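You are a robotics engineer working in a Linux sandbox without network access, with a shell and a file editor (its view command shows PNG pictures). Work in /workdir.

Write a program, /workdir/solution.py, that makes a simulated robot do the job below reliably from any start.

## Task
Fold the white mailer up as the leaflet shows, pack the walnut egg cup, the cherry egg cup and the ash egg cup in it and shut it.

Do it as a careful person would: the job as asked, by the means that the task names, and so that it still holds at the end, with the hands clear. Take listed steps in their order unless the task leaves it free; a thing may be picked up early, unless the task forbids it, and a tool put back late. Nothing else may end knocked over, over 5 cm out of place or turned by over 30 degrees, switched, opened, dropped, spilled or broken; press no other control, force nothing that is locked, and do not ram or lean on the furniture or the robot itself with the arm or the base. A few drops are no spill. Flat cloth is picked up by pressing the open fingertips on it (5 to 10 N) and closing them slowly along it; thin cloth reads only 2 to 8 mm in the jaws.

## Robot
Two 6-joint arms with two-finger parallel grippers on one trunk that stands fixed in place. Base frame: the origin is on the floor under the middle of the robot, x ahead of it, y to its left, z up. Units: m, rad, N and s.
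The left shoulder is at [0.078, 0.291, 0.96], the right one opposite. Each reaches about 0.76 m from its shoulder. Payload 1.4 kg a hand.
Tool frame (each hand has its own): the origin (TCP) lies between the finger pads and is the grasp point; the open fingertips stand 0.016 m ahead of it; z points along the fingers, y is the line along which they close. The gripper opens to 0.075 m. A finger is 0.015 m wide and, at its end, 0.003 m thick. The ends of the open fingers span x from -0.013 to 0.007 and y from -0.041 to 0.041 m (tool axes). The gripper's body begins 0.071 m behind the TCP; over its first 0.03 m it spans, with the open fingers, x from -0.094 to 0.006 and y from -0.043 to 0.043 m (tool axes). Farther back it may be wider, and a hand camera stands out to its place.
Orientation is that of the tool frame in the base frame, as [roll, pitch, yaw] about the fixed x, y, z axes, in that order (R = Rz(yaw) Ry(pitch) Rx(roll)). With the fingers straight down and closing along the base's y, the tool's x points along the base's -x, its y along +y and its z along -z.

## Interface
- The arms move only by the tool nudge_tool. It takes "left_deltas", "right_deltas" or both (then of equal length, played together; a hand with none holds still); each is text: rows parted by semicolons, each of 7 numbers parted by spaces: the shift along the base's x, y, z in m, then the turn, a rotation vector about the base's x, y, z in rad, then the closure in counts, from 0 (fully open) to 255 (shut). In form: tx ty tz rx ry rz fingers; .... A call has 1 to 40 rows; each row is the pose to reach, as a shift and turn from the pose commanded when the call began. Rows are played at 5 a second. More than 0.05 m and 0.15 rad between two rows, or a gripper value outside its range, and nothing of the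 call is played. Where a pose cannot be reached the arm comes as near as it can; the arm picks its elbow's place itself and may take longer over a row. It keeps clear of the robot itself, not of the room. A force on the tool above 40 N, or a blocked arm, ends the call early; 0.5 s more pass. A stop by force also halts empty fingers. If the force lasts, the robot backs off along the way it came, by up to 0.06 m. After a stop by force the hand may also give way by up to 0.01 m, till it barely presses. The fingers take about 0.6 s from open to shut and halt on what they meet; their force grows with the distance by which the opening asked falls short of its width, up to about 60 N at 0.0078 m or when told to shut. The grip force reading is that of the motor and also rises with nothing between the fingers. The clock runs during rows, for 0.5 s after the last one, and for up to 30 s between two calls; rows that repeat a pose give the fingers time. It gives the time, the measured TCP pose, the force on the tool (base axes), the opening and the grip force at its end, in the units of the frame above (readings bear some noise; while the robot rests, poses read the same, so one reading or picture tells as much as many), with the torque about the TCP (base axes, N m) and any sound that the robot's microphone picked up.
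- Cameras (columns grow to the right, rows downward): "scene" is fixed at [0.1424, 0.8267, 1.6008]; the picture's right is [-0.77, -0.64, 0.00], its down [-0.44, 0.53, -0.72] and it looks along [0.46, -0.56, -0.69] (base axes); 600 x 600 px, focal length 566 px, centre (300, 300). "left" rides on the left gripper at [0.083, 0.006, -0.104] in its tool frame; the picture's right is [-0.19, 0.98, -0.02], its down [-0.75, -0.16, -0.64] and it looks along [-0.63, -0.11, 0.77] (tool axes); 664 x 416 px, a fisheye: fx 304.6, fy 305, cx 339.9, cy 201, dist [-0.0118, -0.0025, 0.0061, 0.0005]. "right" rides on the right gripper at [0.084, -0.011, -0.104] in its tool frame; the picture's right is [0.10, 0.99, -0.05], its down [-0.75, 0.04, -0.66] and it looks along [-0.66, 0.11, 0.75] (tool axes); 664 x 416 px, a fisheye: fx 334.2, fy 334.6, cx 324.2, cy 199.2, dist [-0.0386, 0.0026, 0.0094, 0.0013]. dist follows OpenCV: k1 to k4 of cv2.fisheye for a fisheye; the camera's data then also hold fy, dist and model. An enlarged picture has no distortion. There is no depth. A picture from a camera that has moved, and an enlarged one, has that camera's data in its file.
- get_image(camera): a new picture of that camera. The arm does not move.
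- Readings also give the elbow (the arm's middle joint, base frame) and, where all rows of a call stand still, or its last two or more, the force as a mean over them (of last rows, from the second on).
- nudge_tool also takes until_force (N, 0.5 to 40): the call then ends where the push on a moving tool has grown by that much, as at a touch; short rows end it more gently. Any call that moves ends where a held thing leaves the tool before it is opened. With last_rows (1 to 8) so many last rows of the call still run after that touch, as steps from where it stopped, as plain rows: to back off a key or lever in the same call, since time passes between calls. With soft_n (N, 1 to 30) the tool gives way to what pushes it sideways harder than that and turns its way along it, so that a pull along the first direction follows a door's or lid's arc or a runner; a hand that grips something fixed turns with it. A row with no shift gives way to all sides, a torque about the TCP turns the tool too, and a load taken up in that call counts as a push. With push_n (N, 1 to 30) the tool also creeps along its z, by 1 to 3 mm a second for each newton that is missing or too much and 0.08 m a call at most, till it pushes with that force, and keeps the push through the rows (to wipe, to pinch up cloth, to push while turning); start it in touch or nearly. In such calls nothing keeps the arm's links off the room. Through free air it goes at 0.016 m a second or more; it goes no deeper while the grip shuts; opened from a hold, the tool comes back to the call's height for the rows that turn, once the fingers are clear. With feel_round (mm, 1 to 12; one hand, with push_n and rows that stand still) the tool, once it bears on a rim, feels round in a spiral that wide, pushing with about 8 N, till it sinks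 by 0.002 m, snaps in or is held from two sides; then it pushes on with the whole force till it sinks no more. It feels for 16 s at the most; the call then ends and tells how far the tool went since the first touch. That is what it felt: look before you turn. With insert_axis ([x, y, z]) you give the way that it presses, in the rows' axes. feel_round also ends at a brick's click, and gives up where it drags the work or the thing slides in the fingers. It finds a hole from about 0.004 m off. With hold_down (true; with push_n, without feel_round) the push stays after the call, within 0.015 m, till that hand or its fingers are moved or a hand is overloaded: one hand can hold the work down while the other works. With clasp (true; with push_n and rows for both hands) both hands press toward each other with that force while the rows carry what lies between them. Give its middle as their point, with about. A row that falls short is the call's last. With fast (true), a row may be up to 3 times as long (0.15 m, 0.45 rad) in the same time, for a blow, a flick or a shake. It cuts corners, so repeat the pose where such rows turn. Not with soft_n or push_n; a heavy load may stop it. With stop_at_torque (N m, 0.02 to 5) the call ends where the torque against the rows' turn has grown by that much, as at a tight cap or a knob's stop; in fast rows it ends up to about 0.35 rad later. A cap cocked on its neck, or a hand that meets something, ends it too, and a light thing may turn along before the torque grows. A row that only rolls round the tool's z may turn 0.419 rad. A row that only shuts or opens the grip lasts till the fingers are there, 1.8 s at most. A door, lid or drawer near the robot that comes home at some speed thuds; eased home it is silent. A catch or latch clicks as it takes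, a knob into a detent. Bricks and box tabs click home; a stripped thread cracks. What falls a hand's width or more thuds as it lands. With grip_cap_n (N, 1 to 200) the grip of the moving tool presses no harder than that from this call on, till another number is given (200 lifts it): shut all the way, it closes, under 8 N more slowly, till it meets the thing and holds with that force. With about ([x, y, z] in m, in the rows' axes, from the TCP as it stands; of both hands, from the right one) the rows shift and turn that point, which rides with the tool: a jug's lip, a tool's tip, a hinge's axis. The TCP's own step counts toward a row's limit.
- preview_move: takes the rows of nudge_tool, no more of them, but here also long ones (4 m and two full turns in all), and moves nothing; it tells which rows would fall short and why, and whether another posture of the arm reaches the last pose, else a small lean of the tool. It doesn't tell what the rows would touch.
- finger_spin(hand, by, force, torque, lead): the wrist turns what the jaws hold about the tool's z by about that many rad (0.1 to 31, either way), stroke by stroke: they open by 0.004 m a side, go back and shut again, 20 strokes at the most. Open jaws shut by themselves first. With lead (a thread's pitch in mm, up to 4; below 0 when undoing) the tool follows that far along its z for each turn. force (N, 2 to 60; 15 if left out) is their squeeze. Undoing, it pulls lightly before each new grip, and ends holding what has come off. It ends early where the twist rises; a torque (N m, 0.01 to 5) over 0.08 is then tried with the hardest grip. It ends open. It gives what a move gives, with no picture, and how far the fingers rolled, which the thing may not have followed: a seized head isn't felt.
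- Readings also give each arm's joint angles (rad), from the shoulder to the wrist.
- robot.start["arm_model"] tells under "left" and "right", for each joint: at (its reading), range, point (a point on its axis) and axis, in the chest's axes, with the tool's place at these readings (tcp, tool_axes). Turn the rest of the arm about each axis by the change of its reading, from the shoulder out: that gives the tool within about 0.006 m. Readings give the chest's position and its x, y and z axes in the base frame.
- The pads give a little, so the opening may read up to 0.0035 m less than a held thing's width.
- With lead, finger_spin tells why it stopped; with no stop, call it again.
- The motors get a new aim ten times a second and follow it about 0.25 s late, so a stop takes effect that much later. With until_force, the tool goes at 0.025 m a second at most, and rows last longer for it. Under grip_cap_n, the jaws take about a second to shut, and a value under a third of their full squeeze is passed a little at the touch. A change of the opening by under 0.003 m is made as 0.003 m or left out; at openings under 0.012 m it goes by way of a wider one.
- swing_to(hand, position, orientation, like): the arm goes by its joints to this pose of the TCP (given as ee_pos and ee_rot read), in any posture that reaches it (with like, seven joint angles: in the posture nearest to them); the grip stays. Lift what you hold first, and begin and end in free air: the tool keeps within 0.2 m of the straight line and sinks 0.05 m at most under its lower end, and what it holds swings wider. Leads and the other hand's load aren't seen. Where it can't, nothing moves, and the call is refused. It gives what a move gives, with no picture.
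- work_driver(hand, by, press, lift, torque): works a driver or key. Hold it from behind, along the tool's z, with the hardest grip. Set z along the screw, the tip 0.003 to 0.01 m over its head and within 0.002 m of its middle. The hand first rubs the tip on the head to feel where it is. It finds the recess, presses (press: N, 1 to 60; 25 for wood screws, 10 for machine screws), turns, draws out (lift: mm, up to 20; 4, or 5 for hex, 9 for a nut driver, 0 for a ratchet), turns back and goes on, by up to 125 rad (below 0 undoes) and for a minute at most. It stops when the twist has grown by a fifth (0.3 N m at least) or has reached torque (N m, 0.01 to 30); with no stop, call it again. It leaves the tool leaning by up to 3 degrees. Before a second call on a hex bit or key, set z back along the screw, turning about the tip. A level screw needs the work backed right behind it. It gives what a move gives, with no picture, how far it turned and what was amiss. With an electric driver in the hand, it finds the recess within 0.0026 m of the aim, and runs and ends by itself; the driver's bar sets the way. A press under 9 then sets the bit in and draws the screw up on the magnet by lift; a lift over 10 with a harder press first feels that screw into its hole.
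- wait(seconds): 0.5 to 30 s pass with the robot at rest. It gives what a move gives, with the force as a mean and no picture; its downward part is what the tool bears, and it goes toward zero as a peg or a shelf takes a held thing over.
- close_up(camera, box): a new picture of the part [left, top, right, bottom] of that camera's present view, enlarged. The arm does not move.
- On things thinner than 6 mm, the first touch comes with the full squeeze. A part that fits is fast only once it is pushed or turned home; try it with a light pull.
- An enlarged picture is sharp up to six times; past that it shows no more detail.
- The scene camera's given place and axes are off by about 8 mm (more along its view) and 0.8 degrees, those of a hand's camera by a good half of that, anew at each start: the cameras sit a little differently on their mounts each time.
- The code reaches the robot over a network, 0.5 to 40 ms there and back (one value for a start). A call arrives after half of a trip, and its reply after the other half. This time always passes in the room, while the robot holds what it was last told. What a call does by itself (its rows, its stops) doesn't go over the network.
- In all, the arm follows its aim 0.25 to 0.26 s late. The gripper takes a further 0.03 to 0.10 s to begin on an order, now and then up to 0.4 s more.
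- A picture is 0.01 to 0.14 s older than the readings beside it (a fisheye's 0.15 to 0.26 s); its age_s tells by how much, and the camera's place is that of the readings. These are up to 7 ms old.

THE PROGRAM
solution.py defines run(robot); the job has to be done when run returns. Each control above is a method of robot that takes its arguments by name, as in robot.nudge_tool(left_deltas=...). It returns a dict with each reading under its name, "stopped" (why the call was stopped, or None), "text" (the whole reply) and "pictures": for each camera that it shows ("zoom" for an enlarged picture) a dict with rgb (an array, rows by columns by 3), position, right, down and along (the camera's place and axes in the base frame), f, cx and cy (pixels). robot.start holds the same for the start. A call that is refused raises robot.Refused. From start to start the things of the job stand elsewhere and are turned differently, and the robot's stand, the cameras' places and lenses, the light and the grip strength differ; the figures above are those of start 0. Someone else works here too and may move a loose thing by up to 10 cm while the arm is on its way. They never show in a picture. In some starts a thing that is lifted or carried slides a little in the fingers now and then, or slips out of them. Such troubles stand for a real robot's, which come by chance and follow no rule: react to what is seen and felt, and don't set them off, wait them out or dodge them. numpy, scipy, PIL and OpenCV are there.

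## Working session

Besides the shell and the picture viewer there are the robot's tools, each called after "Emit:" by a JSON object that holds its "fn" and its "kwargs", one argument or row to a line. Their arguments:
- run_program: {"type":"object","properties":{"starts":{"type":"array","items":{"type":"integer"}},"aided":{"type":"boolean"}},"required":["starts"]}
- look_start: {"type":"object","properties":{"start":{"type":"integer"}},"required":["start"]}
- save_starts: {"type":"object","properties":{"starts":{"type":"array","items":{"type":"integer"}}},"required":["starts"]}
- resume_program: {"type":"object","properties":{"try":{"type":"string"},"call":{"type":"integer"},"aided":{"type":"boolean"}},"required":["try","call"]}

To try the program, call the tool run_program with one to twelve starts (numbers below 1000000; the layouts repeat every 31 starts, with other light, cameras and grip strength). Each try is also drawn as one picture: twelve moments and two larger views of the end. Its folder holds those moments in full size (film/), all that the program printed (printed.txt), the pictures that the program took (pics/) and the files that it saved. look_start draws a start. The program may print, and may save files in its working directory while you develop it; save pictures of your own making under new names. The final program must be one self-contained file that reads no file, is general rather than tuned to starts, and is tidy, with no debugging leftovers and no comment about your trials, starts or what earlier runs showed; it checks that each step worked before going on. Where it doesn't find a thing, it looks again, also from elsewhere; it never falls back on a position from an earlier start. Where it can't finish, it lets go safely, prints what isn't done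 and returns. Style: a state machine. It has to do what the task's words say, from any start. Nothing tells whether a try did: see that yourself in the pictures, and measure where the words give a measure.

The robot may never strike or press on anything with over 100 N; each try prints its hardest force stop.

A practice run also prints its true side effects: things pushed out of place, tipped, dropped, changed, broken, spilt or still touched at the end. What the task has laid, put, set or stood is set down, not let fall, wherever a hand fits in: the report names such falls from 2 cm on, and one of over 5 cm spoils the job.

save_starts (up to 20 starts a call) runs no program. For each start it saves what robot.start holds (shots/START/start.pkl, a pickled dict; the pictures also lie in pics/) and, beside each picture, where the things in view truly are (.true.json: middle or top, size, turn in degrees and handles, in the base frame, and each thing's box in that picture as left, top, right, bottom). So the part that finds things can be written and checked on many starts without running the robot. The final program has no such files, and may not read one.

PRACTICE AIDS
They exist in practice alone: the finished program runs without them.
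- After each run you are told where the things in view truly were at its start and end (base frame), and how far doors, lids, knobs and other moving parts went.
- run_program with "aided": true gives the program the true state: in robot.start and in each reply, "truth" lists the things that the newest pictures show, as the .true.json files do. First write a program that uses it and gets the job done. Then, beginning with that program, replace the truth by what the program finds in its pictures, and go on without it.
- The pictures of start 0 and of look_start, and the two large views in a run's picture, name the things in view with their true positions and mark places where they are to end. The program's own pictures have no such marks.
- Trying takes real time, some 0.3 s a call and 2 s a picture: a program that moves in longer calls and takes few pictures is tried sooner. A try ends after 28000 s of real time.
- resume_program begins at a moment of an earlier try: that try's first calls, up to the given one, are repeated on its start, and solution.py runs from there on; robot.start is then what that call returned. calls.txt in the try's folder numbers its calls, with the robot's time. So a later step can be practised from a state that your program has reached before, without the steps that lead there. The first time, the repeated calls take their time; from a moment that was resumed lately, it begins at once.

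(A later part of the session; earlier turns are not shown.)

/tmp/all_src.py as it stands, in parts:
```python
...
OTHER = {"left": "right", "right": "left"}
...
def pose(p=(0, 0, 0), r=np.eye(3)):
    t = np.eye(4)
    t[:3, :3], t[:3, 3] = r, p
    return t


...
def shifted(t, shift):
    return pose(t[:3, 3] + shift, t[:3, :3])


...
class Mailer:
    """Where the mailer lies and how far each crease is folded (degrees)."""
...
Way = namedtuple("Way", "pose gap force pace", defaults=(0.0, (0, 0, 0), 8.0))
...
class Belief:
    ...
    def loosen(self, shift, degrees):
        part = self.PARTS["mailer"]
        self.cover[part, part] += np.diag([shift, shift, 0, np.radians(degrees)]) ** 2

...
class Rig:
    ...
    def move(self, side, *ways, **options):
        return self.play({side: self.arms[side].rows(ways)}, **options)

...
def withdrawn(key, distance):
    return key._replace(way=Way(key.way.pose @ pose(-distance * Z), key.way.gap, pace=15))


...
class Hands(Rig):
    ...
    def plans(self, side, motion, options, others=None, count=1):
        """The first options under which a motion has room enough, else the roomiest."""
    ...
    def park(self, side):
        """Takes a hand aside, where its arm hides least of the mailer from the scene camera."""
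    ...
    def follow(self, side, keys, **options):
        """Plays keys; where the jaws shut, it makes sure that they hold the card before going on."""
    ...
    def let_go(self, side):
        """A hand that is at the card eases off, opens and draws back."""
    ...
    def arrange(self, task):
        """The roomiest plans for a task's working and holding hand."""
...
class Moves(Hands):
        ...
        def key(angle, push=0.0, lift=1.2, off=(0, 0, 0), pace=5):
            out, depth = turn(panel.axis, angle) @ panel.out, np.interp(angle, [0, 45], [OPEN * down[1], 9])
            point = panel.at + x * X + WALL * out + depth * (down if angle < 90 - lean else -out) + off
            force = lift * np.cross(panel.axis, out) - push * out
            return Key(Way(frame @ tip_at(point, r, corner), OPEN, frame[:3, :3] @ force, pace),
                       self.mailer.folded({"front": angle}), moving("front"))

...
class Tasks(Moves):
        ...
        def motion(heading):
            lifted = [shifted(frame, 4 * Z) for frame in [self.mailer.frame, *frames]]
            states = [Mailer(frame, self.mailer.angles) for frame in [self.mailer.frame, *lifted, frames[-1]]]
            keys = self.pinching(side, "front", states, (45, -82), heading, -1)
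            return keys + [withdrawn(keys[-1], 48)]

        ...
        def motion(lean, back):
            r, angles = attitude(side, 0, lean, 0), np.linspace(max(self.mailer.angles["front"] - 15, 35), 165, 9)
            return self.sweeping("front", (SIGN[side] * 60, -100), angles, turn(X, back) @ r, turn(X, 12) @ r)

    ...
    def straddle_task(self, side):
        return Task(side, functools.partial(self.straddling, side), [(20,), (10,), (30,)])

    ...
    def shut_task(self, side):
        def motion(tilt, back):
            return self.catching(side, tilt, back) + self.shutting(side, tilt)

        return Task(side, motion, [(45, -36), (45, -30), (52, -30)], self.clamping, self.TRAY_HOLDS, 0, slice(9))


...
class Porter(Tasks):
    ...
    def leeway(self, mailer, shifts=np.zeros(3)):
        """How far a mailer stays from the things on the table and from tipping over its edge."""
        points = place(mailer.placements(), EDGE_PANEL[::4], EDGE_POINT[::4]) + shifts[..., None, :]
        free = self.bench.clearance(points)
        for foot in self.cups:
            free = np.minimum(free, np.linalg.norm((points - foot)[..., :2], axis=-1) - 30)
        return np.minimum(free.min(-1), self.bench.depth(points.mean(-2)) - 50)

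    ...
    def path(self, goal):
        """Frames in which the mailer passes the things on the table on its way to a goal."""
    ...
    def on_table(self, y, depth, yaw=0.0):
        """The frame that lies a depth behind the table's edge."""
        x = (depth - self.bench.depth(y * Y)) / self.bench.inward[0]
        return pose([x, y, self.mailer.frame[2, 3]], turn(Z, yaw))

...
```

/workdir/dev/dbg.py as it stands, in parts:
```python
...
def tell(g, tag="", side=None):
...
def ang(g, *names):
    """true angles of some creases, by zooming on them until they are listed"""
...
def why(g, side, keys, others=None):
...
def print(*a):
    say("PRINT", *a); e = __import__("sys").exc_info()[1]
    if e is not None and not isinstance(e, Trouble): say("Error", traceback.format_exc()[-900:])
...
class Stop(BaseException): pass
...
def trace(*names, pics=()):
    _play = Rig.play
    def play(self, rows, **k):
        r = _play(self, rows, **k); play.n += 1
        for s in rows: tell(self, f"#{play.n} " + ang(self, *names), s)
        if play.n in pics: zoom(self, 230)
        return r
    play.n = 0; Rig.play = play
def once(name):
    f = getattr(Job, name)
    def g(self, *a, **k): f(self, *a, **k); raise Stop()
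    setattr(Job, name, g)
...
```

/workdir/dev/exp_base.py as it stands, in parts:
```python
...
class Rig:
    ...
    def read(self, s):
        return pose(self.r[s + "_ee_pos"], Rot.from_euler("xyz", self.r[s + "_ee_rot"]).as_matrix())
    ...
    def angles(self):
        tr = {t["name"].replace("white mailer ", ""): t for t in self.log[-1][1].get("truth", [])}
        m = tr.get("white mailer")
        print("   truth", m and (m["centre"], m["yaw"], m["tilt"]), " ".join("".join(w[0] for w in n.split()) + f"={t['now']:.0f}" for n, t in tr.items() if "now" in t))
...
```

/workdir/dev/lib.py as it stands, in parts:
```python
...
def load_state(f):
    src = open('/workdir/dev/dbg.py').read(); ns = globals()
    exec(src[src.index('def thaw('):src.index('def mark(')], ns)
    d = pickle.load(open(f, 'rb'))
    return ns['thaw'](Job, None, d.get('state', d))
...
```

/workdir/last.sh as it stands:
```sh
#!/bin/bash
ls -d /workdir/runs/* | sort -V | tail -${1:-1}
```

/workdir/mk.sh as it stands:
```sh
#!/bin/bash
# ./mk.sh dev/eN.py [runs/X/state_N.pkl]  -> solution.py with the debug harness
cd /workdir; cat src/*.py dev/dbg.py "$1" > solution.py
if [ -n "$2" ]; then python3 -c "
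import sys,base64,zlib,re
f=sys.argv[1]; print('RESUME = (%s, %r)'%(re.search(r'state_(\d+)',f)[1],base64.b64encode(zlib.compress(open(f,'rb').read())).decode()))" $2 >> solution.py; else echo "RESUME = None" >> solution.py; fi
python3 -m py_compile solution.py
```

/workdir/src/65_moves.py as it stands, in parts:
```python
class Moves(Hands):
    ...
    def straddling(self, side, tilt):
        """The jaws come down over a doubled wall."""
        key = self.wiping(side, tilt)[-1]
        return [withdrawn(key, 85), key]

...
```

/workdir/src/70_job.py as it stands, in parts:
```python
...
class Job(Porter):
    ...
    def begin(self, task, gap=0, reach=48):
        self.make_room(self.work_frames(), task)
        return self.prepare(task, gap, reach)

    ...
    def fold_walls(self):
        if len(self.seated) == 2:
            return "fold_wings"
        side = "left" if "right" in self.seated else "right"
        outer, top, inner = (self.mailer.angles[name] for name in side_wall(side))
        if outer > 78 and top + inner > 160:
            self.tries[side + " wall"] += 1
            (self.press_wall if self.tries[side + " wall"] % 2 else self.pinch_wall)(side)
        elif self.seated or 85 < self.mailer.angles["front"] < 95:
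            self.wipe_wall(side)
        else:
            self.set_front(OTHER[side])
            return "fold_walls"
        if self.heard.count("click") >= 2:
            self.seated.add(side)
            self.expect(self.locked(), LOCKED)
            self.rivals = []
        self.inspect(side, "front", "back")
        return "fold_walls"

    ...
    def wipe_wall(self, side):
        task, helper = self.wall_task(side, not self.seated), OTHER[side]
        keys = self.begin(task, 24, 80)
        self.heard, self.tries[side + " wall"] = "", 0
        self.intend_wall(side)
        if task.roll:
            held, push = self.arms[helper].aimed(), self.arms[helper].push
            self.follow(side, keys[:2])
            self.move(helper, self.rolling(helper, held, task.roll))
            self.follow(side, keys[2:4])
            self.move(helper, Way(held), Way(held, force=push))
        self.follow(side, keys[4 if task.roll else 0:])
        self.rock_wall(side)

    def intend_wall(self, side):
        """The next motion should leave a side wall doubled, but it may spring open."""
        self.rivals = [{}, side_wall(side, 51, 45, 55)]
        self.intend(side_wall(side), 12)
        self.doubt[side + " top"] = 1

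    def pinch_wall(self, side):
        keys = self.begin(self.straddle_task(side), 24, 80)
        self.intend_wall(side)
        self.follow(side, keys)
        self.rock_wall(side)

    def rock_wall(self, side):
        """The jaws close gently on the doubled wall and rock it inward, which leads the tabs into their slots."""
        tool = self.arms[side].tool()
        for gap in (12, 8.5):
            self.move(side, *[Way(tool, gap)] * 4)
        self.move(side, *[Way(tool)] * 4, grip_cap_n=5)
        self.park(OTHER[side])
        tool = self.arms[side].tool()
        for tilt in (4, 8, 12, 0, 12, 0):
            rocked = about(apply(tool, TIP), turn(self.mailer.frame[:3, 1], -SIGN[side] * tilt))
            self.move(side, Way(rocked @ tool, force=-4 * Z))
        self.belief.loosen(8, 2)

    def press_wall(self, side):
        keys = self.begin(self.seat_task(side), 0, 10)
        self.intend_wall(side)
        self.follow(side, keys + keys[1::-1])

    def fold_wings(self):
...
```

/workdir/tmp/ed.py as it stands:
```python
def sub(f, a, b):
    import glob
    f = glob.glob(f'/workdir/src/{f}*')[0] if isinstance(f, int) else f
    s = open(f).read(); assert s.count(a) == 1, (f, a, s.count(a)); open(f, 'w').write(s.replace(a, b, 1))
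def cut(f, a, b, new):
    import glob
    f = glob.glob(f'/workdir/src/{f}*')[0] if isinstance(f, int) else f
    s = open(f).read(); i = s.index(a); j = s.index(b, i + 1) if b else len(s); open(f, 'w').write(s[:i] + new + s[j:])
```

```bash
cd /workdir && cat > dev/t.py <<'E'
STOP="fold_wings"
trace("right outer", "right top", "right inner", "back", pics=(2,3,4,5,6))
once("pinch_wall")
E
./mk.sh dev/t.py runs/093_start34/state_308.pkl
```

```text
(no output)
```

Emit:
{"fn": "resume_program", "kwargs": {
  "try": "093_start34",
  "call": 308,
  "aided": true
}}

```text
start 34: the program ran to its end; ended at 956 s after 20 calls; force stops 0; side effects: order box right side is still touched; order box right inner is still touched; picture: runs/096_start34/film.png
truly, at the start (base frame, m): white mailer middle [0.397, 0.157, 0.747], turned -75.0 degrees; walnut egg cup middle [0.571, -0.083, 0.766], turned 124.0 degrees; white mailer inside top [0.401, 0.158, 0.748], turned -75.0 degrees; cherry egg cup middle [0.485, -0.192, 0.766], turned -112.0 degrees; ash egg cup middle [0.455, -0.127, 0.766], turned -109.0 degrees; white mailer front wall middle [0.315, 0.135, 0.747], turned to 0.0 degrees (shut 90.0, open 0.0); white mailer left front ear middle [0.287, 0.246, 0.747], turned to -0.0 degrees (shut 90.0, open 0.0); white mailer left outer wall middle [0.368, 0.271, 0.747], turned to 0.0 degrees (shut 90.0, open 0.0); white mailer left wall top middle [0.36, 0.299, 0.747], turned to 0.0 degrees (shut 90.0, open 0.0); white mailer back wall middle [0.48, 0.178, 0.747], turned to -0.0 degrees (shut 90.0, open 0.0); white mailer left back ear middle [0.45, 0.288, 0.747], turned to 0.0 degrees (shut 90.0, open 0.0); white mailer right front ear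 middle [0.345, 0.025, 0.747], turned to -0.0 degrees (shut 90.0, open 0.0); white mailer right outer wall middle [0.427, 0.042, 0.747], turned to 0.0 degrees (shut 90.0, open 0.0); white mailer left inner wall middle [0.353, 0.327, 0.747], turned to 0.0 degrees (shut 90.0, open 0.0); white mailer right wall top middle [0.435, 0.014, 0.747], turned to 0.0 degrees (shut 90.0, open 0.0); white mailer right back ear middle [0.507, 0.067, 0.747], turned to 0.0 degrees (shut 90.0, open 0.0)
truly, at the end (base frame, m): white mailer middle [0.392, 0.09, 0.747], turned -89.0 degrees; walnut egg cup middle [0.546, -0.477, 0.766], turned 123.0 degrees; white mailer inside top [0.396, 0.09, 0.748], turned -89.0 degrees; cherry egg cup middle [0.445, -0.393, 0.766], turned -81.0 degrees; ash egg cup middle [0.532, -0.391, 0.766], turned -108.0 degrees; white mailer right outer wall middle [0.393, -0.001, 0.775], turned to 89.7 degrees (shut 90.0, open 0.0); white mailer right inner wall middle [0.393, 0.004, 0.776], turned to 106.0 degrees (shut 90.0, open 0.0); white mailer right front ear middle [0.359, 0.001, 0.774], turned to 89.5 degrees (shut 90.0, open 0.0); white mailer right wall top middle [0.393, 0.002, 0.802], turned to 74.3 degrees (shut 90.0, open 0.0); white mailer right back ear middle [0.429, 0.002, 0.776], turned to 89.5 degrees (shut 90.0, open 0.0); white mailer front wall middle [0.333, 0.089, 0.774], turned to 87.9 degrees (shut 90.0, open 0.0); white mailer back wall middle [0.453, 0.091, 0.774], turned to 83.8 degrees (shut 90.0, open 0.0); white mailer right lid wing middle [0.484, -0.011, 0.854], turned to -0.2 degrees (shut 90.0, open 0.0); white mailer lid middle [0.482, 0.091, 0.852], turned to -20.3 degrees (shut 90.0, open 0.0); white mailer left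 front ear middle [0.357, 0.177, 0.774], turned to 91.7 degrees (shut 90.0, open 0.0); white mailer left back ear middle [0.427, 0.178, 0.776], turned to 91.4 degrees (shut 90.0, open 0.0)
truly, parts that move: white mailer front wall turns from 90 (shut) to 0 (open) degrees: 0 at the start, 0 to 149.9 on the way, 87.9 at the end; white mailer left front ear turns from 90 (shut) to 0 (open) degrees: -0 at the start, -27.7 to 155.6 on the way, 91.7 at the end; white mailer left outer wall turns from 90 (shut) to 0 (open) degrees: 0 at the start, 0 to 8.3 on the way, -0 at the end; white mailer left wall top turns from 90 (shut) to 0 (open) degrees: 0 at the start, 0 to 2.7 on the way, 0.1 at the end; white mailer back wall turns from 90 (shut) to 0 (open) degrees: -0 at the start, -0.1 to 91.8 on the way, 83.8 at the end; white mailer left back ear turns from 90 (shut) to 0 (open) degrees: 0 at the start, -2.2 to 154.3 on the way, 91.4 at the end; white mailer right front ear turns from 90 (shut) to 0 (open) degrees: -0 at the start, -27.7 to 154.2 on the way, 89.5 at the end; white mailer right outer wall turns from 90 (shut) to 0 (open) degrees: 0 at the start, 0 to 90.5 on the way, 89.7 at the end
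```

```bash
cd /workdir && cut -c1-200 $(./last.sh)/out.txt | head -24; ls $(./last.sh)/*.jpg
```

```text
-- fold_walls 308
[309] #1 ro=90 rt=73 ri=105 back=83 r tip=[-27.2 -74.8 142.5] aim=[-25.5 -76.3 144. ] F=[0. 1. 1.] o=26 box=[396  84 747],-90,0 
[310] #2 ro=90 rt=73 ri=105 back=83 r tip=[ 81.5 -26.8  86.8] aim=[ 83.  -28.4  87.9] F=[-0. -0. -1.] o=26 box=[396  84 747],-90,0 
[312] #3 ro=90 rt=73 ri=105 back=83 r tip=[ 83.5 -27.   85.2] aim=[ 83.  -28.4  87.9] F=[ 0.  1. -0.] o=26 box=[396  84 747],-90,0 
[314] #4 ro=90 rt=73 ri=105 back=83 r tip=[ 83.4 -27.2  87.1] aim=[ 83.  -28.4  87.9] F=[ 0.  1. -1.] o=26 box=[396  84 747],-90,0 
[316] look r 0.89x453 0.2s box=[396  84 747],-90,0 est=[400.5  78.2 748.4],-91.0  rfe=90/86~2 rbe=90/83 rt=73/87~2 ri=105/91~2
[317] #5 ro=90 rt=73 ri=105 back=83 r tip=[86.8 -5.2  5.9] aim=[83.   0.6  8. ] F=[ 1. -1. -0.] o=26 box=[396  84 747],-90,0 
[319] #6 ro=90 rt=73 ri=105 back=83 r tip=[85.9 -6.3  5.9] aim=[86.9 -5.2  5.9] F=[-1.  1. -0.] o=12 box=[396  84 747],-90,0 
[321] #7 ro=90 rt=73 ri=105 back=83 r tip=[86.5 -6.5  6.2] aim=[86.9 -5.2  5.9] F=[-1. -0. -1.] o=9 box=[396  85 747],-90,0 
[322] #8 ro=90 rt=72 ri=108 back=84 r tip=[86.7 -6.8  6.8] aim=[86.9 -5.2  5.9] F=[-0.  1.  0.] o=6 box=[396  86 748],-90,0  ri=108
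[323] #9 ro=90 rt=73 ri=108 back=84 r tip=[85.3 -9.   5.9] aim=[86.7 -6.8  6.8] F=[0. 0. 1.] o=7 box=[394  87 748],-90,0 
[324] #10 ro=90 rt=73 ri=107 back=84 r tip=[77.  -8.4  7.9] aim=[86.7 -6.8  6.8] F=[ 0. -0.  2.] o=8 box=[394  96 748],-89,1 
[325] #11 ro=90 rt=73 ri=107 back=84 r tip=[71.2 -7.6  9.6] aim=[86.7 -6.8  6.8] F=[ 0. -1.  3.] o=10 box=[396 102 749],-89,1 
[326] #12 ro=90 rt=73 ri=107 back=84 r tip=[82.  -9.2  6.4] aim=[86.7 -6.8  6.8] F=[-2.  3.  2.] o=6 box=[392  90 747],-89,0 
[327] #13 ro=90 rt=74 ri=106 back=84 r tip=[72.6 -8.5  9. ] aim=[86.7 -6.8  6.8] F=[-0.  0.  1.] o=10 box=[394 101 749],-89,1  ri=106
[328] #14 ro=90 rt=74 ri=106 back=84 r tip=[83.2 -9.5  5.7] aim=[86.7 -6.8  6.8] F=[-2.  0.  2.] o=6 box=[392  90 747],-89,0 
=== MARK end call 328
/workdir/runs/096_start34/v316r.jpg
/workdir/runs/096_start34/z311.jpg
/workdir/runs/096_start34/z313.jpg
/workdir/runs/096_start34/z315.jpg
/workdir/runs/096_start34/z318.jpg
/workdir/runs/096_start34/z320.jpg
```

```bash
cd /workdir && cat > dev/t.py <<'E'
def experiment(g):
    global G; G = g
    side = "right"
    def show(t): tell(g, t + " " + ang(g, "right outer", "right top", "right inner", "back"), side)
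    keys = g.begin(g.straddle_task(side), 70, 80)
    low = keys[-1].way.pose
    tool = shifted(low, 20 * Z)
    g.move(side, keys[0].way, Way(tool, 26)); show("in")
    for gap in (12, 8.5):
        g.move(side, *[Way(tool, gap)] * 4)
    g.move(side, *[Way(tool)] * 4, grip_cap_n=5); show("shut")
    for f in (4, 7, 10, 13, 16):
        g.move(side, Way(shifted(tool, -f * 0.5 * Z), force=-f * Z, pace=4)); show(f"f{f}")
    g.let_go(side); show("free")
E
./mk.sh dev/t.py runs/093_start34/state_308.pkl
```

```text
(no output)
```

Emit:
{"fn": "resume_program", "kwargs": {
  "try": "093_start34",
  "call": 308,
  "aided": true
}}

```text
start 34: the program ran to its end; ended at 953 s after 14 calls; force stops 0; side effects: none; picture: runs/097_start34/film.png
truly, at the start (base frame, m): white mailer middle [0.397, 0.157, 0.747], turned -75.0 degrees; walnut egg cup middle [0.571, -0.083, 0.766], turned 124.0 degrees; white mailer inside top [0.401, 0.158, 0.748], turned -75.0 degrees; cherry egg cup middle [0.485, -0.192, 0.766], turned -112.0 degrees; ash egg cup middle [0.455, -0.127, 0.766], turned -109.0 degrees; white mailer front wall middle [0.315, 0.135, 0.747], turned to 0.0 degrees (shut 90.0, open 0.0); white mailer left front ear middle [0.287, 0.246, 0.747], turned to -0.0 degrees (shut 90.0, open 0.0); white mailer left outer wall middle [0.368, 0.271, 0.747], turned to 0.0 degrees (shut 90.0, open 0.0); white mailer left wall top middle [0.36, 0.299, 0.747], turned to 0.0 degrees (shut 90.0, open 0.0); white mailer back wall middle [0.48, 0.178, 0.747], turned to -0.0 degrees (shut 90.0, open 0.0); white mailer left back ear middle [0.45, 0.288, 0.747], turned to 0.0 degrees (shut 90.0, open 0.0); white mailer right front ear middle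 [0.345, 0.025, 0.747], turned to -0.0 degrees (shut 90.0, open 0.0); white mailer right outer wall middle [0.427, 0.042, 0.747], turned to 0.0 degrees (shut 90.0, open 0.0); white mailer left inner wall middle [0.353, 0.327, 0.747], turned to 0.0 degrees (shut 90.0, open 0.0); white mailer right wall top middle [0.435, 0.014, 0.747], turned to 0.0 degrees (shut 90.0, open 0.0); white mailer right back ear middle [0.507, 0.067, 0.747], turned to 0.0 degrees (shut 90.0, open 0.0)
truly, at the end (base frame, m): white mailer middle [0.397, 0.088, 0.747], turned -90.0 degrees; walnut egg cup middle [0.546, -0.477, 0.766], turned 123.0 degrees; white mailer inside top [0.401, 0.088, 0.748], turned -90.0 degrees; cherry egg cup middle [0.445, -0.393, 0.766], turned -81.0 degrees; ash egg cup middle [0.532, -0.391, 0.766], turned -108.0 degrees; white mailer right wall top middle [0.396, -0.001, 0.802], turned to 78.4 degrees (shut 90.0, open 0.0); white mailer right front ear middle [0.363, 0.0, 0.773], turned to 89.5 degrees (shut 90.0, open 0.0); white mailer right inner wall middle [0.396, 0.002, 0.776], turned to 100.7 degrees (shut 90.0, open 0.0); white mailer right outer wall middle [0.396, -0.003, 0.775], turned to 89.6 degrees (shut 90.0, open 0.0); white mailer right lid wing middle [0.488, -0.015, 0.854], turned to -0.2 degrees (shut 90.0, open 0.0); white mailer front wall middle [0.338, 0.088, 0.774], turned to 88.7 degrees (shut 90.0, open 0.0); white mailer lid middle [0.487, 0.087, 0.852], turned to -20.6 degrees (shut 90.0, open 0.0); white mailer back wall middle [0.459, 0.088, 0.774], turned to 83.7 degrees (shut 90.0, open 0.0); white mailer tuck flap middle [0.524, 0.087, 0.925], turned to -0.0 degrees (shut 90.0, open 0.0); white mailer left front ear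 middle [0.364, 0.176, 0.773], turned to 91.8 degrees (shut 90.0, open 0.0); white mailer left back ear middle [0.433, 0.175, 0.776], turned to 91.7 degrees (shut 90.0, open 0.0)
truly, parts that move: white mailer front wall turns from 90 (shut) to 0 (open) degrees: 0 at the start, 0 to 89.4 on the way, 88.7 at the end; white mailer left front ear turns from 90 (shut) to 0 (open) degrees: -0 at the start, -0 to 91.9 on the way, 91.8 at the end; white mailer left outer wall turns from 90 (shut) to 0 (open) degrees: 0 at the start, 0 to 0 on the way, -0 at the end; white mailer left wall top turns from 90 (shut) to 0 (open) degrees: 0 at the start, 0 to 0.1 on the way, 0.1 at the end; white mailer back wall turns from 90 (shut) to 0 (open) degrees: -0 at the start, -0 to 83.7 on the way, 83.7 at the end; white mailer left back ear turns from 90 (shut) to 0 (open) degrees: 0 at the start, 0 to 91.7 on the way, 91.7 at the end; white mailer right front ear turns from 90 (shut) to 0 (open) degrees: -0 at the start, -0 to 89.5 on the way, 89.5 at the end; white mailer right outer wall turns from 90 (shut) to 0 (open) degrees: 0 at the start, 0 to 89.7 on the way, 89.6 at the end
```

```bash
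cd /workdir && cut -c1-170 $(./last.sh)/out.txt | head -24
```

```text
[312] look r 0.89x450 0.2s box=[396  84 747],-90,0 est=[400.2  76.8 748.5],-91.2  rfe=90/86~2 rt=73/87~2 ri=105/91~2
[313] in ro=90 rt=73 ri=105 back=83 r tip=[83.3  0.6 29.8] aim=[83.   0.6 28.1] F=[ 1. -1.  1.] o=26 box=[396  84 747],-90,0 
[316] shut ro=90 rt=75 ri=105 back=84 r tip=[82.   3.3 30.5] aim=[83.   0.6 28.1] F=[0. 0. 1.] o=6 box=[397  88 747],-90,0  rt=75
[317] f4 ro=90 rt=75 ri=105 back=84 r tip=[82.1  2.5 28.8] aim=[83.   0.6 26.1] F=[ 2. -2.  5.] o=6 box=[397  88 747],-90,0 
[318] f7 ro=90 rt=75 ri=105 back=84 r tip=[82.1  2.7 28.6] aim=[83.   0.6 24.6] F=[ 0.  0. 10.] o=6 box=[397  88 747],-90,0 
[319] f10 ro=90 rt=75 ri=105 back=84 r tip=[82.4  1.3 27.3] aim=[83.   0.6 23.1] F=[ 2. -2. 12.] o=6 box=[397  88 747],-90,0 
[320] f13 ro=90 rt=76 ri=105 back=84 r tip=[82.6  0.8 26.8] aim=[83.   0.6 21.6] F=[ 1. -2. 15.] o=6 box=[397  88 747],-90,0 
[321] f16 ro=90 rt=78 ri=102 back=84 r tip=[82.   0.2 26. ] aim=[83.   0.6 20.1] F=[ 1. -2. 17.] o=6 box=[397  88 747],-90,0  rt=78 ri=102
[322] free ro=90 rt=78 ri=101 back=84 r tip=[ 81.8 -27.8 100.8] aim=[ 82.3 -27.3 101.1] F=[1. 0. 0.] o=70 box=[397  88 747],-90,0 
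=== MARK end call 322
```

```bash
cd /workdir && sed -i 's/for f in (4, 7, 10, 13, 16)/for f in (14, 17, 20, 22, 24)/' dev/t.py && ./mk.sh dev/t.py runs/093_start34/state_285.pkl
```

```text
(no output)
```

Emit:
{"fn": "resume_program", "kwargs": {
  "try": "093_start34",
  "call": 285,
  "aided": true
}}

```text
start 34: the program ran to its end; ended at 900 s after 14 calls; force stops 0; side effects: none; picture: runs/098_start34/film.png
truly, at the start (base frame, m): white mailer middle [0.397, 0.157, 0.747], turned -75.0 degrees; walnut egg cup middle [0.571, -0.083, 0.766], turned 124.0 degrees; white mailer inside top [0.401, 0.158, 0.748], turned -75.0 degrees; cherry egg cup middle [0.485, -0.192, 0.766], turned -112.0 degrees; ash egg cup middle [0.455, -0.127, 0.766], turned -109.0 degrees; white mailer front wall middle [0.315, 0.135, 0.747], turned to 0.0 degrees (shut 90.0, open 0.0); white mailer left front ear middle [0.287, 0.246, 0.747], turned to -0.0 degrees (shut 90.0, open 0.0); white mailer left outer wall middle [0.368, 0.271, 0.747], turned to 0.0 degrees (shut 90.0, open 0.0); white mailer left wall top middle [0.36, 0.299, 0.747], turned to 0.0 degrees (shut 90.0, open 0.0); white mailer back wall middle [0.48, 0.178, 0.747], turned to -0.0 degrees (shut 90.0, open 0.0); white mailer left back ear middle [0.45, 0.288, 0.747], turned to 0.0 degrees (shut 90.0, open 0.0); white mailer right front ear middle [0.345, 0.025, 0.747], turned to -0.0 degrees (shut 90.0, open 0.0); white mailer right outer wall middle [0.427, 0.042, 0.747], turned to 0.0 degrees (shut 90.0, open 0.0); white mailer left inner wall middle [0.353, 0.327, 0.747], turned to 0.0 degrees (shut 90.0, open 0.0); white mailer right wall top middle [0.435, 0.014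, 0.747], turned to 0.0 degrees (shut 90.0, open 0.0); white mailer right back ear middle [0.507, 0.067, 0.747], turned to 0.0 degrees (shut 90.0, open 0.0)
truly, at the end (base frame, m): white mailer middle [0.39, 0.083, 0.747], turned -92.0 degrees; walnut egg cup middle [0.546, -0.477, 0.766], turned 123.0 degrees; white mailer inside top [0.394, 0.083, 0.748], turned -92.0 degrees; cherry egg cup middle [0.445, -0.393, 0.766], turned -81.0 degrees; ash egg cup middle [0.532, -0.391, 0.766], turned -108.0 degrees; white mailer right wall top middle [0.387, -0.006, 0.802], turned to 82.9 degrees (shut 90.0, open 0.0); white mailer right front ear middle [0.354, -0.004, 0.773], turned to 89.5 degrees (shut 90.0, open 0.0); white mailer right outer wall middle [0.387, -0.008, 0.775], turned to 89.5 degrees (shut 90.0, open 0.0); white mailer right inner wall middle [0.387, -0.003, 0.775], turned to 96.3 degrees (shut 90.0, open 0.0); white mailer right back ear middle [0.423, -0.007, 0.775], turned to 89.5 degrees (shut 90.0, open 0.0); white mailer front wall middle [0.331, 0.085, 0.774], turned to 88.8 degrees (shut 90.0, open 0.0); white mailer right lid wing middle [0.478, -0.022, 0.855], turned to -0.2 degrees (shut 90.0, open 0.0); white mailer back wall middle [0.452, 0.081, 0.774], turned to 84.0 degrees (shut 90.0, open 0.0); white mailer lid middle [0.48, 0.08, 0.852], turned to -20.5 degrees (shut 90.0, open 0.0); white mailer left front ear middle [0.36, 0.172, 0.773], turned to 91.8 degrees (shut 90.0, open 0.0); white mailer tuck flap middle [0.516, 0.079, 0.925], turned to -0.0 degrees (shut 90.0, open 0.0)
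truly, parts that move: white mailer front wall turns from 90 (shut) to 0 (open) degrees: 0 at the start, 0 to 149.9 on the way, 88.8 at the end; white mailer left front ear turns from 90 (shut) to 0 (open) degrees: -0 at the start, -27.7 to 155.6 on the way, 91.8 at the end; white mailer left outer wall turns from 90 (shut) to 0 (open) degrees: 0 at the start, 0 to 8.3 on the way, 0.3 at the end; white mailer left wall top turns from 90 (shut) to 0 (open) degrees: 0 at the start, 0 to 2.7 on the way, 0.5 at the end; white mailer back wall turns from 90 (shut) to 0 (open) degrees: -0 at the start, -0.1 to 91.8 on the way, 84 at the end; white mailer left back ear turns from 90 (shut) to 0 (open) degrees: 0 at the start, -2.2 to 154.3 on the way, 91.6 at the end; white mailer right front ear turns from 90 (shut) to 0 (open) degrees: -0 at the start, -27.7 to 154.2 on the way, 89.5 at the end; white mailer right outer wall turns from 90 (shut) to 0 (open) degrees: 0 at the start, 0 to 90.5 on the way, 89.5 at the end
```

```bash
cd /workdir && cut -c1-170 $(./last.sh)/out.txt | head -24; grep -a -- "-- fold_walls" runs/093_start32/out.txt
```

```text
[289] look r 0.84x504 0.5s box=[394  70 747],-91,0 est=[396.5  66.5 747.9],-91.4  rfe=90/86~2 rbe=90/84~2 ro=90/96 rt=73/88 ri=105/100
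[290] in ro=90 rt=73 ri=105 back=83 r tip=[83.4  1.4 28.6] aim=[83.   0.6 28.1] F=[-0. -0.  1.] o=26 box=[394  70 747],-91,0 
[293] shut ro=90 rt=75 ri=105 back=84 r tip=[82.3  2.5 27.9] aim=[83.   0.6 28.1] F=[-1.  0.  2.] o=6 box=[395  78 747],-91,0  rt=75
[294] f14 ro=90 rt=85 ri=96 back=84 r tip=[88.6 -8.2  4.8] aim=[83.   0.6 21.1] F=[-0.  0.  8.] o=6 box=[389  72 747],-91,0  rt=85 ri=96
[295] f17 ro=90 rt=85 ri=96 back=84 r tip=[88.8 -9.6  4.1] aim=[83.   0.6 19.6] F=[ 1. -1. 12.] o=6 box=[389  72 747],-91,0 
[296] f20 ro=90 rt=85 ri=96 back=84 r tip=[89.  -9.3  3.3] aim=[83.   0.6 18.1] F=[-0.  0. 15.] o=6 box=[389  72 747],-91,0 
[297] f22 ro=90 rt=85 ri=96 back=84 r tip=[89.1 -9.3  3.3] aim=[83.   0.6 17.1] F=[-0. -0. 18.] o=6 box=[389  72 747],-91,0 
[298] f24 ro=90 rt=85 ri=96 back=84 r tip=[ 89.4 -11.4   2. ] aim=[83.   0.6 16.1] F=[ 1.  1. 20.] o=6 box=[389  72 747],-91,0 
[299] free ro=90 rt=83 ri=96 back=84 r tip=[ 88.5 -35.6  76.5] aim=[ 87.7 -35.   78.4] F=[-1.  1. -1.] o=70 box=[390  83 747],-92,0  rt=83
=== MARK end call 299
-- fold_walls 232
-- fold_walls 266
-- fold_walls 277
-- fold_walls 296
-- fold_walls 303
-- fold_walls 331
```

```bash
cd /workdir && python3 - <<'E'
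import sys; sys.path.insert(0,'tmp')
from ed import *
cut(70, "    def pinch_wall(", "        for tilt in (4, 8, 12", '''    def pinch_wall(self, side):
        """The jaws close gently on the doubled wall and the other hand leaves; gives the tool's pose."""
        tool = self.arms[side].tool()
        for gap in (12, 8.5):
            self.move(side, *[Way(tool, gap)] * 4)
        self.move(side, *[Way(tool)] * 4, grip_cap_n=5)
        self.park(OTHER[side])
        return self.arms[side].tool()

    def stroke_wall(self, side):
        """The jaws slide down the doubled wall, which draws tabs that stand beside their slots into them."""
        keys = self.begin(self.straddle_task(side), 70, 80)
        self.intend_wall(side)
        self.follow(side, keys[:2])
        tool = self.pinch_wall(side)
        for force in (8, 12, 16, 20, 24):
            if (tool - self.arms[side].tool())[2, 3] < 10:
                self.move(side, Way(shifted(tool, -force / 2 * Z), force=-force * Z, pace=4))
        self.belief.loosen(8, 2)

    def rock_wall(self, side):
        """The jaws rock the doubled wall inward, which leads the tabs into their slots."""
        tool = self.pinch_wall(side)
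''')
sub(70, "else self.pinch_wall)(side)", "else self.stroke_wall)(side)")
sub(70, "keys = self.begin(task, 24, 80)", "keys = self.begin(task, 70, 80)")
sub(65, "        return [withdrawn(key, 85), key]", "        return [withdrawn(key, 85), key._replace(way=Way(shifted(key.way.pose, 20 * Z), key.way.gap)), key]")
E
sed -n '/MARK pack/,$p' runs/093_start48/out.txt | cut -c1-150 | grep -v "^   cups" | head -70
```

```text
=== MARK pack t=0 real=1496 call 388
  best_place -3 None 0s
  best_place 8 (504,0,-62) 0s
[395] look r 0.72x340 1.1s box=[526  31 740],-92,0 est=[520.8  31.5 740.2],-92.1  lid=-28/-28 rw=95/94
  carry right (504,0,-62) 20s
[400] look r 0.87x738 0.1s box=[508   0 740],-62,0 est=[506.1   0.8 740.2],-61.8  tuck=61/60
  best_place -3 None 0s
  best_place -3 None 1s
PRINT pack: there is no place for the next fold
[401] look s 0.88x162 0.1s box=[508   0 740],-62,0 est=[504.9  -0.7 740.1],-62.1 
[404] look r 0.87x675 0.1s box=[508   0 740],-62,0 est=[505.5   1.6 740.1],-61.9 
  search_cups [[509, -400], [598, -399], [520, -482]] true [ 480 -437  759] [ 524 -477  759] [ 602 -398  759] edge 394,6.5 0s
-- pack 404
  best_place -3 None 0s
  best_place 8 (504,0,-62) 0s
  best_place -3 None 0s
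  best_place -3 None 1s
PRINT pack: there is no place for the next fold
[405] look s 0.89x157 0.1s box=[508   0 740],-62,0 est=[504.8  -0.3 740.1],-62.3 
[408] look r 0.88x581 0.1s box=[508   0 740],-62,0 est=[504.1   0.  740.2],-61.9 
  search_cups [[509, -400], [598, -399], [520, -482]] true [ 480 -437  759] [ 524 -477  759] [ 602 -398  759] edge 394,6.5 0s
-- pack 408
  search_cups [[509, -400], [598, -399], [520, -482]] true [ 480 -437  759] [ 524 -477  759] [ 602 -398  759] edge 394,6.5 0s
[421] look r 0.75x169 0.9s box=[508   0 740],-62,0 est=[506.2   0.3 740.2],-60.9 
  move_cup -> [[520, -482], [-46, -7]] true [ 480 -437  759] [ 524 -477  759] [481  38 761] 25s
-- pack 425
  search_cups [[509, -400], [520, -482]] true [ 480 -437  759] [ 524 -477  759] [481  38 761] edge 394,6.5 0s
PRINT pack: an egg cup isn't where it should be
[428] look s 0.90x143 0.1s box=[508   0 740],-62,0 est=[506.    0.  740.2],-61.5  lid=-27/-26
[431] look r 0.85x518 0.2s box=[508   0 740],-62,0 est=[505.7   0.1 740.2],-62.0 
  search_cups [[520, -482], [474, -439]] true [ 480 -437  759] [ 524 -477  759] [481  38 761] edge 394,6.5 4s
-- pack 433
  search_cups [[520, -482], [474, -439]] true [ 480 -437  759] [ 524 -477  759] [481  38 761] edge 394,6.5 0s
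[442] look r 0.72x230 1.7s box=[508   0 740],-62,0 est=[505.9  -1.3 740.2],-62.1  lid=-27/-28
PRINT pack: no hand can look at an egg cup
[446] look s 0.88x151 0.1s box=[508   0 740],-62,0 est=[505.   -0.5 740.2],-62.3 
[450] look r 0.90x505 0.1s box=[508   0 740],-62,0 est=[505.1   0.2 740.2],-62.0 
  search_cups [[520, -482]] true [527   9 761] [ 524 -477  759] [481  38 761] edge 394,6.5 55s
-- pack 473
  search_cups [[520, -482]] true [527   9 761] [ 524 -477  759] [481  38 761] edge 394,6.5 0s
[483] look r 0.70x373 1.0s box=[508   0 740],-62,0 est=[505.1   0.1 740.2],-61.7  lw=88/90 rw=95/98
  move_cup -> [[-46, -7], [1, 19], [45, -6]] true [527   8 761] [527 -42 761] [482  38 761] 26s
-- pack 487
  search_cups [] true [527   8 761] [527 -42 761] [482  38 761] edge 394,6.5 0s
[489] look r 0.86x666 0.1s box=[508   0 740],-62,0 est=[506.3  -0.5 740.3],-61.7  rw=95/96
=== MARK shut t=0 real=1703 call 489
  best_place -3 None 0s
  best_place 8 (504,0,-62) 0s
  best_place -3 None 0s
  best_place -3 None 1s
PRINT shut: there is no place for the next fold
[490] look s 0.89x153 0.1s box=[508   0 740],-62,0 est=[505.7  -0.5 740.3],-62.0 
[493] look r 0.86x748 0.1s box=[508   0 740],-62,0 est=[506.    0.7 740.3],-61.9 
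  search_cups [] true [527   8 761] [527 -42 761] [482  38 761] edge 394,6.5 0s
-- shut 493
  best_place -3 None 0s
  best_place 8 (504,0,-62) 0s
  best_place -3 None 0s
  best_place -3 None 2s
PRINT shut: there is no place for the next fold
[494] look s 0.89x160 0.1s box=[508   0 740],-62,0 est=[505.7  -0.4 740.3],-62.0 
[497] look r 0.86x633 0.1s box=[508   0 740],-62,0 est=[505.    0.4 740.3],-62.0  lw=?/87 rw=95/94
  search_cups [] true [527   8 761] [527 -42 761] [482  38 761] edge 394,6.5 0s
-- shut 497
[500] look r 0.73x397 1.2s box=[508   0 740],-62,0 est=[504.   -0.9 740.4],-62.6 
[504] look l 0.91x328 0.1s box=[512   2 740],-62,0 est=[507.5  -0.8 740.7],-62.8 
   astray 3 o=36
   astray 6 o=36
   astray 9 o=36
=== MARK check_lid t=1549 real=1844 call 514
```

```bash
cd /workdir && cat > tmp/s48.py <<'E'
exec(open('/workdir/dev/lib.py').read())
g = load_state('runs/093_start48/state_489.pkl'); m = g.mailer; print(m.angles['lid'], m.angles['tuck'])
t = g.shut_task("left")
g.mailer = Mailer(shifted(m.frame, 5*X), m.angles)
print(why(g, "left", t.motion(*t.options[0])))
for yaw in (-90, -75, -62, -50):
  for depth in (84, 95, 109, 125):
    row=[]
    for y in (-40, 0, 40, 80, 115, 150):
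        f = g.on_table(y, depth, yaw); g.mailer = Mailer(f, m.angles)
        t = g.shut_task("left"); w = g.plans("left", t.motion, t.options)
        row.append(f"{f[0,3]:.0f}:{g.arrange(t).margin:.0f}/{w[0].margin if w else -99:.0f}/L{g.leeway(g.mailer):.0f}")
    print(yaw, depth, row)
E
OMP_NUM_THREADS=1 python3 tmp/s48.py
```

```text
-27.49606677568972 59.259137510763814
plat 54, card 34, card 35, card 39, card 44, j2:-21!, j2:-21!, j2:-21!, card 31, card 31, card 31, card 31, card 31, card 31, card 34, card 39, card 45, card 48, card 49, card 49
-90 84 ['484:-99/-99/L55', '479:-99/-99/L55', '474:-99/-99/L55', '470:-99/-99/L55', '466:-99/-99/L55', '462:-99/-99/L55']
-90 95 ['495:-99/-99/L66', '490:-99/-99/L66', '486:-99/-99/L66', '481:-99/-99/L66', '477:-99/-99/L66', '473:-99/-99/L66']
-90 109 ['509:-99/-99/L80', '504:-99/-99/L80', '500:-99/-99/L80', '495:-99/-99/L80', '491:-99/-99/L80', '487:-99/-99/L80']
-90 125 ['525:-99/-99/L80', '520:-99/-99/L80', '516:-99/-99/L85', '511:-99/-99/L90', '507:-99/-99/L90', '503:-99/-99/L95']
-75 84 ['484:-99/-99/L55', '479:-99/-99/L55', '474:-99/-99/L55', '470:-99/-99/L55', '466:-99/-99/L55', '462:-99/-99/L55']
-75 95 ['495:-99/-99/L66', '490:-99/-99/L66', '486:-99/-99/L66', '481:-99/-99/L66', '477:-99/-99/L66', '473:-99/-99/L66']
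-75 109 ['509:-99/-99/L80', '504:-99/-99/L80', '500:-99/-99/L80', '495:-99/-99/L80', '491:-99/-99/L80', '487:-99/-99/L80']
-75 125 ['525:-99/-99/L75', '520:-99/-99/L76', '516:-99/-99/L75', '511:-99/-99/L75', '507:-99/-99/L75', '503:-99/-99/L80']
-62 84 ['484:8/16/L53', '479:8/16/L53', '474:8/17/L53', '470:8/17/L53', '466:8/17/L53', '462:-99/17/L53']
-62 95 ['495:8/16/L64', '490:8/16/L64', '486:8/16/L64', '481:8/16/L64', '477:-99/16/L64', '473:-99/16/L64']
-62 109 ['509:-99/-99/L78', '504:8/16/L78', '500:-99/16/L78', '495:-99/16/L78', '491:-99/16/L78', '487:-99/16/L78']
-62 125 ['525:-99/-99/L68', '520:-99/-99/L65', '516:-99/-99/L65', '511:-99/-99/L65', '507:-99/-99/L65', '503:-99/-99/L74']
-50 84 ['484:-99/17/L51', '479:-99/17/L51', '474:-99/17/L51', '470:-99/17/L51', '466:-99/17/L51', '462:-99/17/L51']
-50 95 ['495:-99/17/L62', '490:-99/17/L62', '486:-99/17/L62', '481:-99/17/L62', '477:-99/17/L62', '473:-99/17/L62']
-50 109 ['509:-99/17/L76', '504:-99/17/L76', '500:-99/17/L76', '495:-99/17/L76', '491:-99/17/L76', '487:-99/17/L76']
-50 125 ['525:-99/16/L62', '520:-99/17/L62', '516:-99/17/L59', '511:-99/17/L60', '507:-99/17/L67', '503:-99/17/L86']
```

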